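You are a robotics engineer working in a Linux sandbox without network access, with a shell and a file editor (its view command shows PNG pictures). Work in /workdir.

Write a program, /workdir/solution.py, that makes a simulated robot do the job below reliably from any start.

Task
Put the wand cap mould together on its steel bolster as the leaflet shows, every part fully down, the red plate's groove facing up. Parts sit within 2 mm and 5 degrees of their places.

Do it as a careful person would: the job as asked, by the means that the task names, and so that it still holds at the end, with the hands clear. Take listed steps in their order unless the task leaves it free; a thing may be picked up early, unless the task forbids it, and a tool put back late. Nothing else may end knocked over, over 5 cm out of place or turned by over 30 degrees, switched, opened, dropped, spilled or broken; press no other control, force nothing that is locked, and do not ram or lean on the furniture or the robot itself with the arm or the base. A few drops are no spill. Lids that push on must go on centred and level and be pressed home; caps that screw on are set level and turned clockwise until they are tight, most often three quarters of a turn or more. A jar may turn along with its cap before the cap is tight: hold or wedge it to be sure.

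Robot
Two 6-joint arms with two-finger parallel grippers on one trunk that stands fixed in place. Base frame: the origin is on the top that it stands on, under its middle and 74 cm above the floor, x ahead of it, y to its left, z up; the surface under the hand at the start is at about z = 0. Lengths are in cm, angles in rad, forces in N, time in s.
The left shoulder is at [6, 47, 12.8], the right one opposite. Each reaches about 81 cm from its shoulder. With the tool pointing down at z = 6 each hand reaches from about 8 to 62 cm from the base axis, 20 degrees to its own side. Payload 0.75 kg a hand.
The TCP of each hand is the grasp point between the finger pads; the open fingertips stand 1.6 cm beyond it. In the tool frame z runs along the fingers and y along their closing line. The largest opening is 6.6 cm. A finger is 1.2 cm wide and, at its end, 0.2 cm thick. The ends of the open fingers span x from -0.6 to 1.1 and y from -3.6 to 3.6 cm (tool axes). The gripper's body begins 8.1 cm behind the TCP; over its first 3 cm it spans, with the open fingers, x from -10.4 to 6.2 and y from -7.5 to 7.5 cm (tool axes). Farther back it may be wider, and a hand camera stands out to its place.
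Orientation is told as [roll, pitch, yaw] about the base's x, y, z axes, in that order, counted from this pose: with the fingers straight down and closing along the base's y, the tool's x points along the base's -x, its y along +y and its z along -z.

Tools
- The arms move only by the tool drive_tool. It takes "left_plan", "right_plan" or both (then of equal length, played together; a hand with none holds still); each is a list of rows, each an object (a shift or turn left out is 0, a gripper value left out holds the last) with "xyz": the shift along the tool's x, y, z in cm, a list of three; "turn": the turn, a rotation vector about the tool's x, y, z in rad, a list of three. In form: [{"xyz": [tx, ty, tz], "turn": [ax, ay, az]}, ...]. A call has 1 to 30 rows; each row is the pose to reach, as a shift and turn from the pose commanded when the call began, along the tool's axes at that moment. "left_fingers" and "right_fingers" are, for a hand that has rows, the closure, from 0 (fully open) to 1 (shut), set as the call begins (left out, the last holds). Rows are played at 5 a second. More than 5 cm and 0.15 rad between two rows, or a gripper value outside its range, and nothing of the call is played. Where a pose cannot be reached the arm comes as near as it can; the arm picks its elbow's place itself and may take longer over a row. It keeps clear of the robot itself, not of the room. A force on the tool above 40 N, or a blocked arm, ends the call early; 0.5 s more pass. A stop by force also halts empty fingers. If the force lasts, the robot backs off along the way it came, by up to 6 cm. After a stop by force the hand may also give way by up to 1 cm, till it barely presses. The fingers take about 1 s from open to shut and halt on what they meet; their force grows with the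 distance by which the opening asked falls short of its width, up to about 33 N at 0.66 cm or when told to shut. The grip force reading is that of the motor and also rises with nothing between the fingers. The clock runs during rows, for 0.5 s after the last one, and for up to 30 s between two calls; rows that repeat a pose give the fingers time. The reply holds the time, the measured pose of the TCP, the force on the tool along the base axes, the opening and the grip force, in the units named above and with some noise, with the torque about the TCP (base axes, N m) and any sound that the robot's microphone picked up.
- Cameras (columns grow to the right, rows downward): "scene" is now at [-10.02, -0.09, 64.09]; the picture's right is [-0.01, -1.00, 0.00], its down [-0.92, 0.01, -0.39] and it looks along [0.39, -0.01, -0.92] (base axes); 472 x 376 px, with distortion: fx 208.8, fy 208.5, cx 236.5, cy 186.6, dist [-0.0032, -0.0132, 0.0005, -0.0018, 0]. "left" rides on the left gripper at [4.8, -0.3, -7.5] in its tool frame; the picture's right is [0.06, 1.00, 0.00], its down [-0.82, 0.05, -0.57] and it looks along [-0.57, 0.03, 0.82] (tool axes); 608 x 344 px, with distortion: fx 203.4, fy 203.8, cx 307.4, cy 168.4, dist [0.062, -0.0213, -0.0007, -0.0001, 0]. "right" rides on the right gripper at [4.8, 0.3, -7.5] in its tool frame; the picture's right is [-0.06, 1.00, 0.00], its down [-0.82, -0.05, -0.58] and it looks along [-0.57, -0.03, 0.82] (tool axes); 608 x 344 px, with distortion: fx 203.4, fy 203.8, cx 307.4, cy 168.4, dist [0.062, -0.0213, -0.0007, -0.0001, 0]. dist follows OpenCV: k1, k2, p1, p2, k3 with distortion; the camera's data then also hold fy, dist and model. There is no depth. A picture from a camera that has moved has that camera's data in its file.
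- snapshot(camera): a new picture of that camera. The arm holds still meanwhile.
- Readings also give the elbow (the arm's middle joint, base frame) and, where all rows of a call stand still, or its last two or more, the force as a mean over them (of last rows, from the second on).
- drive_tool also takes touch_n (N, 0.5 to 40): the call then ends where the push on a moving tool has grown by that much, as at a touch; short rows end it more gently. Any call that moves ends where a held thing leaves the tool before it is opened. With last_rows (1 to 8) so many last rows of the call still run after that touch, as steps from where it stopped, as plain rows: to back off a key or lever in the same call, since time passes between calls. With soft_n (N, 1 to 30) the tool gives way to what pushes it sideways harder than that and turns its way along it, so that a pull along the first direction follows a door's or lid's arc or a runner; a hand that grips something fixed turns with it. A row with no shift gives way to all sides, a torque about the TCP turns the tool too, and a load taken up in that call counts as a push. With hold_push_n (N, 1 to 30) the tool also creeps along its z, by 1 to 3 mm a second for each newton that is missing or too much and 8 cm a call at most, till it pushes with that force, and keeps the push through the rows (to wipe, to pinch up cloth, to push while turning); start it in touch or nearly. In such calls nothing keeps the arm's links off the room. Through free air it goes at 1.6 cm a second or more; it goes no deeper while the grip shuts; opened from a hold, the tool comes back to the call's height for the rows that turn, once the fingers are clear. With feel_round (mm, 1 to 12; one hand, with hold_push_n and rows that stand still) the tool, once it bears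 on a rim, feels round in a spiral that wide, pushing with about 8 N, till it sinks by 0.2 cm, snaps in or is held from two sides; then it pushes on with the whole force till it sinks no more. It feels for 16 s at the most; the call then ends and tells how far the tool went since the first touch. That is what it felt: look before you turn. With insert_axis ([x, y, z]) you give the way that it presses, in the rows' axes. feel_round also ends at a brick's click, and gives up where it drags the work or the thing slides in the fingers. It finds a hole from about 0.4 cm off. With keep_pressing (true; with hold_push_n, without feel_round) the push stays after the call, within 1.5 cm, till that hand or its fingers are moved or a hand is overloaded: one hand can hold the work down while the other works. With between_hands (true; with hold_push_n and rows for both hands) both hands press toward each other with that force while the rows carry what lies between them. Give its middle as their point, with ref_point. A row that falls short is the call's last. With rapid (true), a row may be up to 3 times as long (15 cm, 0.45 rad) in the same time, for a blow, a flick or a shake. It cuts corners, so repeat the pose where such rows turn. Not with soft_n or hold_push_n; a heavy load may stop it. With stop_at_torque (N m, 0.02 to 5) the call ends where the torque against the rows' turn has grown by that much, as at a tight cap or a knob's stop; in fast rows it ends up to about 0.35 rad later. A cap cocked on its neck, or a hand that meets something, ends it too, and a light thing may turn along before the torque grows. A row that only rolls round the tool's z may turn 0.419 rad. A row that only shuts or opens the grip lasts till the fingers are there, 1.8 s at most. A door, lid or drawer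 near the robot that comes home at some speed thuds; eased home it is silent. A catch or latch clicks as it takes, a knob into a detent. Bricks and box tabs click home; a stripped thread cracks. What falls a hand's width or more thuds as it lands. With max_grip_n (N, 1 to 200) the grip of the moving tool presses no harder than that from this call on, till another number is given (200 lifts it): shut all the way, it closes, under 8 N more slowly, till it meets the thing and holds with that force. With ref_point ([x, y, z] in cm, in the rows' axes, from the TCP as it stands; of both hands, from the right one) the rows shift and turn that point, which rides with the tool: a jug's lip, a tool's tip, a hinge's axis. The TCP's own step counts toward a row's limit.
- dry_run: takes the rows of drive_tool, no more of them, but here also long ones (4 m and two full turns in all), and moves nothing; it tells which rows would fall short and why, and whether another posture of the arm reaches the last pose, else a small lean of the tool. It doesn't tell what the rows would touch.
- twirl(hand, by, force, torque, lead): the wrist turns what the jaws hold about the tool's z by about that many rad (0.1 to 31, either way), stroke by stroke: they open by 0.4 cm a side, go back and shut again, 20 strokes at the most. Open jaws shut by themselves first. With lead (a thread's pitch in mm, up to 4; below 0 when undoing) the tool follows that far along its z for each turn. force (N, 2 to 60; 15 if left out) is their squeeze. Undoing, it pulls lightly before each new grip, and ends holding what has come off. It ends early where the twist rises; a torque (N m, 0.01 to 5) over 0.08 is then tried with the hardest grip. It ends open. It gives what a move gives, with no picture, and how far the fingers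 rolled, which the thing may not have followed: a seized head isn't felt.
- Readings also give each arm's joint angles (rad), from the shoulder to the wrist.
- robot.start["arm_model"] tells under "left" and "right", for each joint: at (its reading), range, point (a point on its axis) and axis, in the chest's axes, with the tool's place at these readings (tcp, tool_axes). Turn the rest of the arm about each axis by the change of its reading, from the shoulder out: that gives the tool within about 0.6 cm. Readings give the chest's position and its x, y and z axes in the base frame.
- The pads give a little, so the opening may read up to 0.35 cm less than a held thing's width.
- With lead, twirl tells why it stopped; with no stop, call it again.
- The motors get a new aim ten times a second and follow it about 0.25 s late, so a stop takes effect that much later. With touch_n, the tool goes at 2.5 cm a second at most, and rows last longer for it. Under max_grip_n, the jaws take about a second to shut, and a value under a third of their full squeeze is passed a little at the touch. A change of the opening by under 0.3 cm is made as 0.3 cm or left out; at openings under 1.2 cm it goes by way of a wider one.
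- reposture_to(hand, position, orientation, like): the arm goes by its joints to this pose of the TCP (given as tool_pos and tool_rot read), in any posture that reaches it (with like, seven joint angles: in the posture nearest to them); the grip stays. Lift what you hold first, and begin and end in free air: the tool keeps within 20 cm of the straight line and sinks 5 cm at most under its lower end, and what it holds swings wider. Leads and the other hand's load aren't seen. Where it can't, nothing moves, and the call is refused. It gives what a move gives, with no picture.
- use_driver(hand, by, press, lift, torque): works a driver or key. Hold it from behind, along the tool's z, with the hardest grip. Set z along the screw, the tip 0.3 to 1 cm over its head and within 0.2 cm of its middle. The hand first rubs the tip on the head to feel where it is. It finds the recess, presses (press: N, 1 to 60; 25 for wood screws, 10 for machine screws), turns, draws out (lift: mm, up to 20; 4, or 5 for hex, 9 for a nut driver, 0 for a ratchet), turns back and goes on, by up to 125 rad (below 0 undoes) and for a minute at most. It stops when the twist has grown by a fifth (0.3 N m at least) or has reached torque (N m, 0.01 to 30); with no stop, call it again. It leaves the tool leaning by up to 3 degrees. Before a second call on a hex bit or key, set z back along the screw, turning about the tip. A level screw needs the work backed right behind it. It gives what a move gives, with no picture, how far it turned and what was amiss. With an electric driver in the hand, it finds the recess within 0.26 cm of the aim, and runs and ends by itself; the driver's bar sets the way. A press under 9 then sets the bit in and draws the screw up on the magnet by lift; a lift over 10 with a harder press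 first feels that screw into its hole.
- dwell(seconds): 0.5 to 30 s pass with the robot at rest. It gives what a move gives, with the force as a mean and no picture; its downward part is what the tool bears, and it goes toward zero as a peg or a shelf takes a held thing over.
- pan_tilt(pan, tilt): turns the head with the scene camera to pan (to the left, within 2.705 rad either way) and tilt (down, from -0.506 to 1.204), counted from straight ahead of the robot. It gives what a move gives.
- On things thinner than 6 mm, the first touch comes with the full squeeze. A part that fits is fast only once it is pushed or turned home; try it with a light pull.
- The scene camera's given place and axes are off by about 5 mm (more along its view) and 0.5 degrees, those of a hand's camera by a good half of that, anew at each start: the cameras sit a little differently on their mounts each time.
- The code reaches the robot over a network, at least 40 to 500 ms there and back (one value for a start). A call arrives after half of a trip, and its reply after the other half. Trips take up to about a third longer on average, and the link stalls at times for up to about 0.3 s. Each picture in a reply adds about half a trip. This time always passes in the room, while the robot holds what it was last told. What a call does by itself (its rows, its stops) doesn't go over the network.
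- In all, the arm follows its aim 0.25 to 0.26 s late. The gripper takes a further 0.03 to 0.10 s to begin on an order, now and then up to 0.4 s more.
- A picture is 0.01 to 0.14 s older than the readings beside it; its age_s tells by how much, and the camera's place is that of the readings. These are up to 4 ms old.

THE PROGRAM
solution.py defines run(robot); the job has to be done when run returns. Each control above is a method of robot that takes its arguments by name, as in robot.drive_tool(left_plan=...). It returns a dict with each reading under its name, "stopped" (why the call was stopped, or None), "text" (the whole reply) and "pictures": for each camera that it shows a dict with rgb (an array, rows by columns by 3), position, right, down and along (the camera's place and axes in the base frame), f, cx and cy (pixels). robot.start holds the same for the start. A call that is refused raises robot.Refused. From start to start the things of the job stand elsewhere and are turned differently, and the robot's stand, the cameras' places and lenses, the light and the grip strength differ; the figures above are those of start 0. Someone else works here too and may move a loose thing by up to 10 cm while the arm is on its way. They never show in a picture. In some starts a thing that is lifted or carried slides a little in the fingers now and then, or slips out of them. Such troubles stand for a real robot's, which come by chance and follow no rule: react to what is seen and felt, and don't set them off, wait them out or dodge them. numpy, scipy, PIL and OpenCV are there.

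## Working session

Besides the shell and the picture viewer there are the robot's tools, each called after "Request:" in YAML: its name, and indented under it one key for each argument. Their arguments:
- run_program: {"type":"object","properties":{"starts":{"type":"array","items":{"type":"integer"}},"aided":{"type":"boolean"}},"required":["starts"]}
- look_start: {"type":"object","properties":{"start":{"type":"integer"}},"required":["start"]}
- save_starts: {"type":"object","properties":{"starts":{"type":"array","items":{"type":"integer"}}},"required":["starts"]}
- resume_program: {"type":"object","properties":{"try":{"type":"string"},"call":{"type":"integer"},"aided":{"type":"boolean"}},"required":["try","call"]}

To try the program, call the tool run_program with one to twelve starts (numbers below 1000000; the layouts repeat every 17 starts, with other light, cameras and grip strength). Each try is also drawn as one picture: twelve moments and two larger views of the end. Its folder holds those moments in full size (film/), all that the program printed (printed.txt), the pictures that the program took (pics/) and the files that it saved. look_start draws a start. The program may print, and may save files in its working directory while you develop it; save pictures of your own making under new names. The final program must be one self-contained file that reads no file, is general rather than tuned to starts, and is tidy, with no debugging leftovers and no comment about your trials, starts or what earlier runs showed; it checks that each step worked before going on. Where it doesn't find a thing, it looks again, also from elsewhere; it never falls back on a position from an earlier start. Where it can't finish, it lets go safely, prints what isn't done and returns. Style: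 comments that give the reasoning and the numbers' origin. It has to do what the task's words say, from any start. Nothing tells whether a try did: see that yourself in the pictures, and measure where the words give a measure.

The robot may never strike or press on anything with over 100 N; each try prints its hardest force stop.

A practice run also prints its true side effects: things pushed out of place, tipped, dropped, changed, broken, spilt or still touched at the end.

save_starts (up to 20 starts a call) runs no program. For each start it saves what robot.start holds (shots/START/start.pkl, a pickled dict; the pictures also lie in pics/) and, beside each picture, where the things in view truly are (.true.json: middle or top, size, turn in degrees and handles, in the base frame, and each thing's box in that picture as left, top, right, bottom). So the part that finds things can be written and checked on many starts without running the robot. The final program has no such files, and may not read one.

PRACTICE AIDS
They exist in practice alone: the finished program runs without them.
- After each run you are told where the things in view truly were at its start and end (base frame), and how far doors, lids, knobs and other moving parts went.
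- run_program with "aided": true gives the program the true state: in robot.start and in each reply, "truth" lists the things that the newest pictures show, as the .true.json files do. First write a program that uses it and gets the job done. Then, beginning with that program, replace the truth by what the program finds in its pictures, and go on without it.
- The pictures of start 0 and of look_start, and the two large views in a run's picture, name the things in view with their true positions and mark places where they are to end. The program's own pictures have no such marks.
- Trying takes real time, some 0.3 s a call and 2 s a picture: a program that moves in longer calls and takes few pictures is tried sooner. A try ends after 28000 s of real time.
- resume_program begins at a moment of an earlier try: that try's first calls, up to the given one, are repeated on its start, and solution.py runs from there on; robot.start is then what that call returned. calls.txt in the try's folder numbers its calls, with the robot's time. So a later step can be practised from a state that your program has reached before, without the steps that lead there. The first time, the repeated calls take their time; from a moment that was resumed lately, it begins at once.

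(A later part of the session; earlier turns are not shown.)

View /workdir/view/a.png

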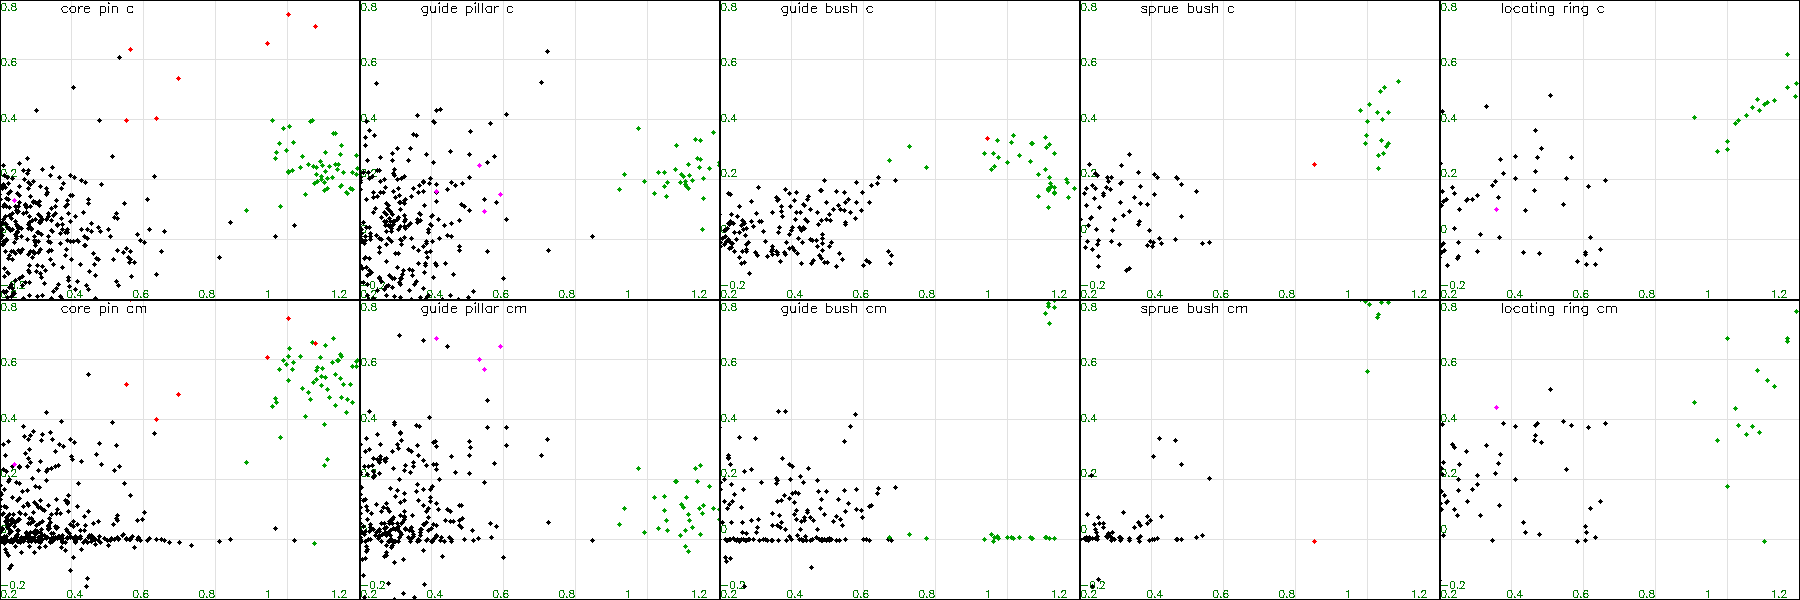

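```bash
cd /workdir && wc -l src/*.py solution.py && ls dev && cat src/p6_find.py
```

```text
    86 src/p0_head.py
   238 src/p1_shapes.py
   273 src/p2_vision.py
   274 src/p3_arm.py
    51 src/p4_world.py
   189 src/p5_plan.py
   380 src/p6_find.py
   569 src/p7_job.py
  2083 solution.py
  4143 total
aid.py
an1.py
an10.py
an11.py
an12.py
an13.py
an14.py
an15.py
an16.py
an17.py
an18.py
an19.py
an2.py
an20.py
an21.py
an22.py
an23.py
an24.py
an25.py
an26.py
an27.py
an28.py
an29.py
an3.py
an30.py
an31.py
an32.py
an33.py
an34.py
an35.py
an36.py
an37.py
an38.py
an39.py
an4.py
an40.py
an41.py
an42.py
an43.py
an44.py
an45.py
an46.py
an47.py
an48.py
an49.py
an5.py
an50.py
an51.py
an52.py
an53.py
an54.py
an55.py
an56.py
an57.py
an58.py
an6.py
an60.py
an61.py
an62.py
an63.py
an64.py
an65.py
an66.py
an67.py
an68.py
an69.py
an7.py
an70.py
an71.py
an8.py
an9.py
base.py
build.py
ds.py
ed.py
exp_push.py
lib.py
mock.py
mont.py
odd.py
rec.py
show.py
tr.py
vis0.py
x3.py
x4.py
x5.py
x6.py
x7.py


# ----------------------------------------------------------------------------------------------
# Finding things
# ----------------------------------------------------------------------------------------------

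MAT = np.array(list(itertools.product(np.arange(0, 57, 2.0), np.arange(-56, 57, 2.0), [1.8])))
SIGHT = 36          # farther off than this, a part is under 12 pixels wide in a hand camera
# The leaflet leans back on a stand, facing the robot; its origin is the middle of its lower edge.
LEAFLET_LEAN = shift(z=0.8) @ turn('x', 59 * DEG) @ shift(y=14.85)
LEAFLET_STAND = Solid([(x, y, z) for x in (-21, 21) for y, z in ((0, 0), (19.2, 0), (19.2, 26.5), (11.6, 26.5))])


def nearness(point, radius):
    return np.exp(-0.5 * ((MAT[:, :2] - point[:2]) ** 2).sum(1) / radius ** 2)


def is_level(pose):
    return tilt_of(pose) < 1e-4


def loose_fit(shape, pose, play):
    """The stiffness for a part that rests about there, give or take play cm along the table."""
    about = inverse(pose) @ shift(*moved(pose, (0, 0, shape.height / 2)))
    if shape is RING or not shape.round or 8 * DEG < tilt_of(pose) < 82 * DEG:      # these may lean on something
        return spread([play, play, 0.3, 0.06, 0.06, 0.05], about)
    return spread([play, play, 0.12, 0.006, 0.006, 0.15], about)


class Finder(Planner):
    def __init__(self, robot):
        super().__init__(robot)
        self.robot = robot
        self.calibration = Calibration(self.arms)
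        self.bolster = None
        self.overview = None        # the table as it was before the step in hand
        self.last_seen = None       # where a part was before it went missing
        self.finds = []             # where parts were taken to be during the step in hand

    def slabs(self):
        held = [arm.held for arm in self.arms]
        return [thing for thing in self.things if not thing.shape.round and thing not in held]

    def missing(self):
        return [shape for shape in KIT if sum(thing.shape is shape for thing in self.things) < KIT[shape]]

    def lose(self, thing):
        self.things.remove(thing)
        self.calibration.forget(thing)
        self.last_seen = thing.middle()

    def survey(self):
        for arm in self.arms:
            arm.anchor()
        self.scan_table([LEAFLET, RACK, BOLSTER, RED, GOLD, BLUE, SILVER, BOARD], [0.8])
        self.bolster = next((thing for thing in self.things if thing.shape is BOLSTER), None)
        if self.bolster is None or not self.screens:
            raise Trouble('the bolster and the leaflet were not both found')
        for arm in self.arms[::-1]:
            self.calibrate(arm)
        self.find_missing()

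    # The big things

    def glance(self, pan=0.0):
        """A picture of the whole table, with the arms out of it."""
        self.park()
        self.robot.pan_tilt(pan=pan, tilt=1.166)
        picture = self.robot.snapshot(camera='scene')['pictures']['scene']
        note('scene')
        return View(picture, camera_pose(picture))

    def scan_table(self, shapes, heights):
        """Finds big things with the scene camera, to about 2 cm; plates at about these heights.
        What it does not find, it looks for again with the head turned."""
        for pan in (0, 0.4, -0.4):
            if shapes:
                view = self.glance(pan)
                shapes = [shape for shape in shapes if not self.scan_for(view, shape, heights)]

    def scan_for(self, view, shape, heights):
        likeness = view.likeness(shape.tone)
        # What is known is not looked at again; the board shows only between the plates on it.
        known = [body for thing in self.slabs() if thing.shape is not BOARD for body in thing.bodies()]
        likeness[view.silhouette(known + self.screens)] = 0.5 * (shape is BOARD)
        attitudes = [LEAFLET_LEAN] if shape is LEAFLET else [shift(z=z) for z in (heights if shape.mass else [0])]
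        yaws = np.arange(-120, -59, 2) if shape is LEAFLET else np.arange(-180, 180 if shape is RACK else 0, 3)
        score, pose = max((scan(view, shape, likeness, attitude, yaws * DEG) for attitude in attitudes), key=lambda found: found[0])
        note('scan', shape.name, score, pose)
        if score < 0.8:         # true matches score from 0.95 to 1.6
            return False
        pose = fit([view], shape, pose, spread([1, 1, 0.01, 0.001, 0.001, 0.05]), (), (2, 1.5, 1.5)).pose
        if shape is LEAFLET:
            self.screens = [(LEAFLET_STAND, pose @ inverse(LEAFLET_LEAN))]
        else:
            self.things.append(Thing(shape, lying_at(*pose[:2, 3], pose[2, 3] * bool(shape.mass), yaw_of(pose)), sure=False))
        return True

    def sight(self, arm):
        """Takes a picture, measures the slabs in it, and calibrates the arm by those that lie level."""
        view = arm.look()
        for thing in sorted(self.slabs(), key=lambda t: t is not self.bolster):
            shape, others, count = thing.shape, self.bodies(thing), self.calibration.count(arm)
            stands_firm = shape in (BOLSTER, RACK) or thing.sure and is_level(thing.pose) and shape is not BOARD
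            if not stands_firm and (count < 4 or thing.sure) or length((view.pose - thing.pose)[:3, 3]) > SIGHT:
                continue
            if len(view.edges(shape, thing.pose, others)) < 0.4 * len(shape.outline):
                continue
            # The first sighting may be 45 px off, by 6 degrees and 1 cm of the readings.
            rough = count < 3 or not thing.sure
            leans = (-7, 0, 7) if shape in KIT and not stands_firm else (0,)
            heights = (0,) if shape is BOARD else (-1, 0, 1)
            variants = [lying_at(0, 0, z, yaw * DEG) @ turn('y', lean * DEG)
                        for z in heights for yaw in (-4, 0, 4) for lean in leans] if rough else [np.eye(4)]
            # Too little of the board's outline shows to tell its height and tilt, but it lies on the mat.
            stiffness = spread([2, 2, 0.1, 0.004, 0.004, 0.1] if shape is BOARD else [2, 2, 2, 0.1, 0.1, 0.1])
            found = search(view, shape, thing.pose, stiffness, others, 45 if count < 2 else 22 if rough else 14, variants)
            note('fit', 'cal', shape.name, found.pose, found.support, step_of(inverse(thing.pose) @ found.pose))
            # A fit that is off by a hole's pitch reaches 0.65, one that mistakes a plate's lean 0.8.
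            if found.support > (0.7 if shape is BOARD else 0.75 if stands_firm else 0.85) and found.count > 70:
                thing.sure = True
                if stands_firm:
                    self.calibration.add(arm, view, thing, found)
                    self.calibration.solve()
                    view = arm.view_of(view.picture)
                else:
                    thing.pose = self.settled(found.pose)
        for thing in self.slabs():
            for x, y in view.pixels(moved(thing.pose, view.edges(thing.shape, thing.pose, self.bodies(thing))[:, :3])):
                cv2.circle(view.explained, (round(x), round(y)), 2, 1, -1)
        return view

    @staticmethod
    def settled(pose):
        """A slab that seems to lie about level on the mat or on the board's rails does so exactly."""
        for z in (0, RAIL_TOP):
            if tilt_of(pose) < 2.5 * DEG and abs(pose[2, 3] - z) < 0.5:
                return lying_at(*pose[:2, 3], z, yaw_of(pose))
        return pose

    def calibrate(self, arm):
        """Seven views of the bolster, in postures as different as the job will need; once more,
        from higher up, if they do not show it well."""
        stands = [((-3, -3, 16), 0, -10), ((0, 0, 14), -45, -25), ((0, 0, 13), -80, -25), ((0, -5, 12), -75, -18),
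                  ((-5, -4, 14), 30, 0), ((-3, -10, 14), 80, 0), ((-9, -8, 15), 0, 5)]
        for rise in (0, 3):
            for (x, y, z), yaw, lean in stands:
                x, y = self.bolster.pose[:2, 3] + (x, y * arm.mirror)
                tool = tool_at(x, y, z + rise, yaw * arm.mirror * DEG, lean * DEG)
                q = arm.angles_for(tool)
                if leeway(q) > 0.03 and self.room(arm, q, OPEN) > 3:
                    self.travel(arm, tool)
                    self.sight(arm)
            if self.calibration.count(arm) >= 4:
                return
        raise Trouble(f'the {arm.side} camera does not make out the bolster')

    # The small parts

    def sweep(self, worth):
        """Yields views of the mat.  worth tells for each point of MAT how much a look at it is
        worth; it fades with each view that shows the point, so a second look comes from elsewhere."""
        stands, shown, bodies = [], [], self.bodies() + self.screens + ROBOT
        for arm, x, y, yaw in itertools.product(self.arms, (12, 21, 30, 39, 48), range(-54, 4, 8), (-90, -45, 0, 45, 90, 135)):
            tool = tool_at(x, y * arm.mirror, 17, yaw * arm.mirror * DEG, -22 * DEG)
            q = arm.angles_for(tool)
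            if leeway(q) > 0.05 and q[2] > 0.8 and self.room(arm, q, OPEN) > 3:
                view = arm.preview(q)
                near = np.linalg.norm(MAT - view.pose[:3, 3], axis=1) < SIGHT - 3
                corners = MAT[near, None] + np.array([(-1, -1, 0), (1, -1, 4), (1, 1, 0), (-1, 1, 4)])
                near[near] = view.visible(corners.reshape(-1, 3), ()).reshape(-1, 4).all(1)
                near[near] = view.visible(MAT[near] + (0, 0, 1.5), bodies) if near.any() else False
                stands.append((arm, tool))
                shown.append(near)
        shown = np.array(shown, float)
        while (gains := shown @ worth).max() > 3:
            ways = np.array([length((arm.tool() - tool)[:3, 3]) + 10 * length((arm.tool() - tool)[:3, 0]) for arm, tool in stands])
            busy = np.array([any(self.in_the_way(other) for other in self.arms if other is not arm) for arm, tool in stands])
            best = np.argmax(gains / (40 + ways + 120 * busy))
            arm, tool = stands[best]
            seen, shown[best] = shown[best] > 0, 0
            try:
                self.travel(arm, tool)
            except NoWay:
                continue
            worth[seen] *= 0.12
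            yield self.sight(arm)

    def floor(self, shape, foot, upright):
        """The height on which a part stands whose lowest point is over foot."""
        top = 0.0
        for thing in self.slabs():
            x, y, _ = moved(inverse(thing.pose), foot)
            if thing.shape is RACK and upright and shape.radius < 1.1 and any(math.hypot(x - u, y - v) < 1.6 for u, v in POCKETS):
                return POCKET_FLOOR
            for solid in thing.shape.solids:
                if solid.distance(np.array([x, y, solid.middle[2]])) < 0:
                    top = max(top, moved(thing.pose, (x, y, solid.corners[:, 2].max()))[2])
        return top

    def resting(self, view, pixel, shape, attitude, foot):
        """The pose of a part that rests in this attitude with its middle at the pixel."""
        middle, floor = moved(attitude, (0, 0, shape.height / 2))[2], RAIL_TOP
        for _ in range(2):
            floor = self.floor(shape, view.ground(pixel, floor + middle)[0] + foot, is_level(attitude))
        return shift(*view.ground(pixel, floor + middle)[0, :2], floor) @ attitude

    def guesses(self, view, area):
        """The missing parts that the view may show near these points of the mat: at each knot of edges
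        that has a part's tone, the best pose for each way in which the part can rest."""
        knots = view.knots()
        if not len(knots):
            return []
        points = view.ground(knots, 1.5)
        known = view.silhouette([body for thing in self.things if thing.shape.round for body in thing.bodies()] + self.screens + ROBOT)
        knots = knots[(np.linalg.norm(points - view.pose[:3, 3], axis=1) < SIGHT) & ~known[knots[:, 1], knots[:, 0]]
                      & (np.linalg.norm(points[:, None] - area, axis=2).min(1) < 4)]
        found = []
        for shape in (shape for shape in self.missing() if shape.round):
            like = cv2.dilate(cv2.blur(view.likeness(shape.tone), (3, 3)), np.ones((21, 21)))
            for knot, attitudes in itertools.product(knots[like[knots[:, 1], knots[:, 0]] > 0.25], shape.rests):
                best = 0.24, None, None
                place = self.resting(view, knot, shape, *attitudes[0]) @ inverse(attitudes[0][0])
                for attitude in attitudes:
                    edges = view.edges(shape, place @ attitude[0], ())[::2]
                    if len(edges) > 12:
                        score, offset = view.best_shift(*view.trace(edges, place @ attitude[0]), 14)
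                        best = max(best, (score, attitude, offset), key=lambda option: option[0])
                if best[1] is not None:
                    pose = self.resting(view, knot + best[2], shape, *best[1])
                    found.append((shape, search(view, shape, pose, loose_fit(shape, pose, 1), (), 3).pose))
        return found

    def merit(self, shape, pose, views, *but):
        """How well the views show such a part there, and the widest angle between those that have
        it in sight.  A true part gets about 1; holes, hoses and their plugs stay under 0.7."""
        racks = [thing for thing in self.things if thing.shape is RACK]     # its pockets show what stands in them
        others, total, ways = self.bodies(*but, *racks) + self.screens + ROBOT, np.zeros((2, 4)), []
        for view in views:
            if length((view.pose - pose)[:3, 3]) < SIGHT + 2:
                share = view.agreement(shape, pose, others)
                total += share
                if share[1].sum() > 15:
                    ways.append(unit((view.pose - pose)[:3, 3]))
        parallax = math.acos(min([a @ b for a, b in itertools.combinations(ways, 2)] + [1]))
        return (total[0] / (total[1] + 4)).mean() / shape.plain, parallax

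    def leaning(self, shape, pose, views):
        """A part that was dropped may lean on something.  Returns the pose, of any tilt, on which
        the views agree, if they do so clearly better than on the given one."""
        middle, others = moved(pose, (0, 0, shape.height / 2)), self.bodies() + self.screens
        views = [view for view in views if length(view.pose[:3, 3] - middle) < SIGHT][-6:]
        tips = [np.zeros(3)] + [0.45 * np.array([math.cos(a), math.sin(a), 0]) for a in np.arange(6) * math.pi / 3]
        best = self.merit(shape, pose, views)[0] + 0.2, pose
        for start in (shift(*middle) @ motion(np.r_[0, 0, 0, tip]) @ shift(*-middle) @ pose for tip in tips):
            found = fit(views, shape, start, spread([0.5] * 3 + [0.2] * 3, shift(z=shape.height / 2)), others, (6, 4, 3, 2)).pose
            best = max(best, (self.merit(shape, found, views)[0], found), key=lambda option: option[0])
        upside_down = shape is BUSH and best[1][2, 2] < -0.1        # its two ends are alike
        return best[1] @ shift(z=shape.height) @ turn('x', math.pi) if upside_down else best[1]

    def choose(self, guesses, album, worth, least_merit, least_parallax):
        """Takes the best guesses that views from different sides bear out, asks for another view
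        where one is lacking, and returns the guesses that are worth keeping, the best first."""
        rated, kept, claimed = [], [], []
        for shape, pose in (guess for guess in guesses if guess[0] in self.missing()):
            merit, parallax = self.merit(shape, pose, album)
            # A place that has already led to nothing counts for less each time.
            rated.append((merit - 0.1 * sum(length(find - Thing(shape, pose).middle()) < 2 for find in self.finds), parallax, shape, pose))
        # Of rivals for one place the best one rules, and standing is likelier than lying.
        for merit, parallax, shape, pose in sorted(rated, key=lambda guess: 0.15 * math.sin(tilt_of(guess[3])) - guess[0]):
            thing, axis = Thing(shape, pose), moved(pose, np.outer((0.2, 0.5, 0.8), (0, 0, shape.height)))
            known = [body for other in self.things if other.shape.round for body in other.bodies()]
            if merit < 0.5 or shape not in self.missing() or clearance(axis, known) < 0.3:
                continue
            note('guess', shape.name, pose, merit, parallax)
            kept.append((shape, pose))
            if merit > least_merit - 0.08 and clearance(axis, claimed) > 0.3:
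                claimed += thing.bodies()
                if parallax < least_parallax:
                    np.maximum(worth, 8 * nearness(thing.middle(), 1.5), out=worth)
                elif merit > least_merit:
                    self.things.append(thing)
                    self.finds.append(thing.middle())
        return kept[:40]

    def hunt(self, worth, least_merit):
        """Sweeps where worth says, till every part is known and measured.  If none is plainly
        found, the best guesses are taken, down to least_merit."""
        album, guesses, area = [], [], MAT[worth > 0]
        for view in self.sweep(worth):
            album = album[-24:] + [view]
            guesses = self.choose(guesses + self.guesses(view, area), album, worth, 0.78, 25 * DEG)
            doubtful = [thing for thing in self.things if thing.shape in KIT and not thing.sure]
            if not doubtful and not any(shape.round for shape in self.missing()):
                return
            for thing in doubtful:
                np.maximum(worth, 0.5 * nearness(thing.middle(), 5), out=worth)
        self.choose(guesses + [(shape, self.leaning(shape, pose, album)) for shape, pose in guesses[:5]], album, worth, least_merit, 0)

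    def changes(self):
        """Round which points of MAT the table looks otherwise than before this step.  A part makes a
        difference of 0.3 or more, the camera's grain one of under 0.1."""
        view = self.glance()
        difference = np.linalg.norm(cv2.GaussianBlur(view.log - self.overview.log, (0, 0), 1.2), axis=2)
        return view.sample(cv2.dilate(difference, np.ones((7, 7))), view.pixels(MAT)[None])[0] > 0.17

    def find_missing(self):
        """Looks for what is missing of the kit: first where it was and where the table has changed,
        and then all over the mat."""
        plates = [shape for shape in self.missing() if not shape.round]
        near = np.zeros(len(MAT)) if self.last_seen is None else nearness(self.last_seen, 7)
        if plates:
            self.scan_table(plates, [0.8, 3.5, 6.5])
        elif self.overview:
            self.hunt(60.0 * (self.changes() | (near > 0.95)), 0.58)
        if plates or self.missing():
            self.hunt(1 + 30 * near, 0.78)

    def free_spots(self, thing):
        """Places on the bare mat with room all round, in easy reach and near the thing."""
        bodies, spots = self.bodies(thing) + self.screens + ROBOT, []
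        bare = cv2.erode(self.overview.likeness((0, 0, 0)), np.ones((11, 11)))       # free of hoses too
        for x, y in itertools.product(np.arange(13, 42, 2.0), np.arange(-48, 49, 2.0)):
            points = moved(shift(x, y), thing.shape.skin[::3])
            room = clearance(points, bodies)
            if room > 2 and self.overview.sample(bare, self.overview.pixels(points * (1, 1, 0))[None]).min() > 0.2:
                spots.append((0.03 * length(thing.pose[:2, 3] - (x, y)) - room + 0.1 * max(0, 19 - x), x, y))
        chosen = []
        for cost, x, y in sorted(spots):
            if all(math.hypot(x - u, y - v) > 5 for u, v in chosen):
                chosen.append((x, y))
        return chosen[:8]

    # Close looks

    def relocate(self, arm, thing):
        """Finds the thing again from close by; someone may have moved it meanwhile."""
        view, shape, poses = arm.look(), thing.shape, [thing.pose]
        variants = [np.eye(4)] if shape is not RING else [
            turn(axis, angle * DEG) for axis, angle in (('x', 0), ('x', -8), ('x', 8), ('y', -8), ('y', 8))]
        # From afar its two ends may have been mixed up.
        if abs(thing.pose[2, 2]) < 0.5 or shape is SPRUE:
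            other_way = turn('z' if abs(thing.pose[2, 2]) < 0.5 else 'x', math.pi)
            poses.append(shift(*thing.middle()) @ other_way @ shift(*-thing.middle()) @ thing.pose)
        fits, others = [], self.bodies(thing)
        for pose in poses:
            stiffness = loose_fit(shape, pose, 0.6)
            first = search(view, shape, pose, stiffness, others, 14, variants)
            # A highlight and a shadow beside it can pass for the outline, so fits from all round compete.
            fits.append(max([first] + [fit([view], shape, pose, stiffness, others, start=shift(x, y) @ first.pose)
                                       for x, y in ((0.5, 0), (0, 0.5), (-0.5, 0), (0, -0.5))], key=lambda f: f.support))
        found = fits[-1] if fits[-1].support > fits[0].support + 0.15 else fits[0]
        merit = found.support
        if shape.round:     # its polished flanks may mirror the mat and show no edge, but then its tone stands out
            merit = max(merit, self.merit(shape, found.pose, [view], thing)[0]) + 0.5 * view.contrast(shape, found.pose)
        note('fit', 'pre', shape.name, found.pose, found.support, step_of(inverse(thing.pose) @ found.pose), merit)
        if merit < 0.55:        # from so near, a part scores over 0.65 and an empty place under 0.45
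            self.lose(thing)
            raise Trouble(f'the {shape.name} is not where it was')
        self.calibration.forget(thing)
        thing.pose = found.pose
        return view

    def see_grip(self, arm, view):
        """How the held thing sits in the fingers.  It seldom slides or swings there unless it was
        pressed on a rim; else that is believed only if many more edges match."""
        shape = arm.held.shape
        if not arm.holds():
            raise Trouble(f'the {shape.name} has slipped out of the fingers')
        pinch, expected, others = inverse(arm.grip) @ shift(*PINCH), arm.tool() @ arm.grip, self.bodies()
        found = search(view, shape, expected, spread([0.15, 0.04, 0.15, 0.01, 0.06 if shape is RING else 0.02, 0.01], pinch), others, 5)
        if found.support < 0.7 or arm.jolted:
            swing = 0 if shape is SPRUE else 24     # its stem is hidden, and a dark disc shows no tilt
            swings = [pinch @ shift(z=z) @ turn('y', angle * DEG) @ inverse(pinch) for angle in range(-swing, swing + 1, 6) for z in (-0.5, 0, 0.5)]
            slid = search(view, shape, expected, spread([0.5, 0.04, 0.5, 0.01, 0.01 * (1 + swing), 0.01], pinch), others, 12, swings)
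            note('fit', 'slid', shape.name, slid.pose, slid.support, step_of(inverse(expected @ pinch) @ slid.pose @ pinch))
            if slid.support > 0.4 and slid.support * slid.count > (found.support + (0.03 if arm.jolted else 0.15)) * found.count:
                found = slid
        note('fit', 'grip', shape.name, found.pose, found.support, step_of(inverse(expected @ pinch) @ found.pose @ pinch))
        return inverse(arm.tool()) @ found.pose
```

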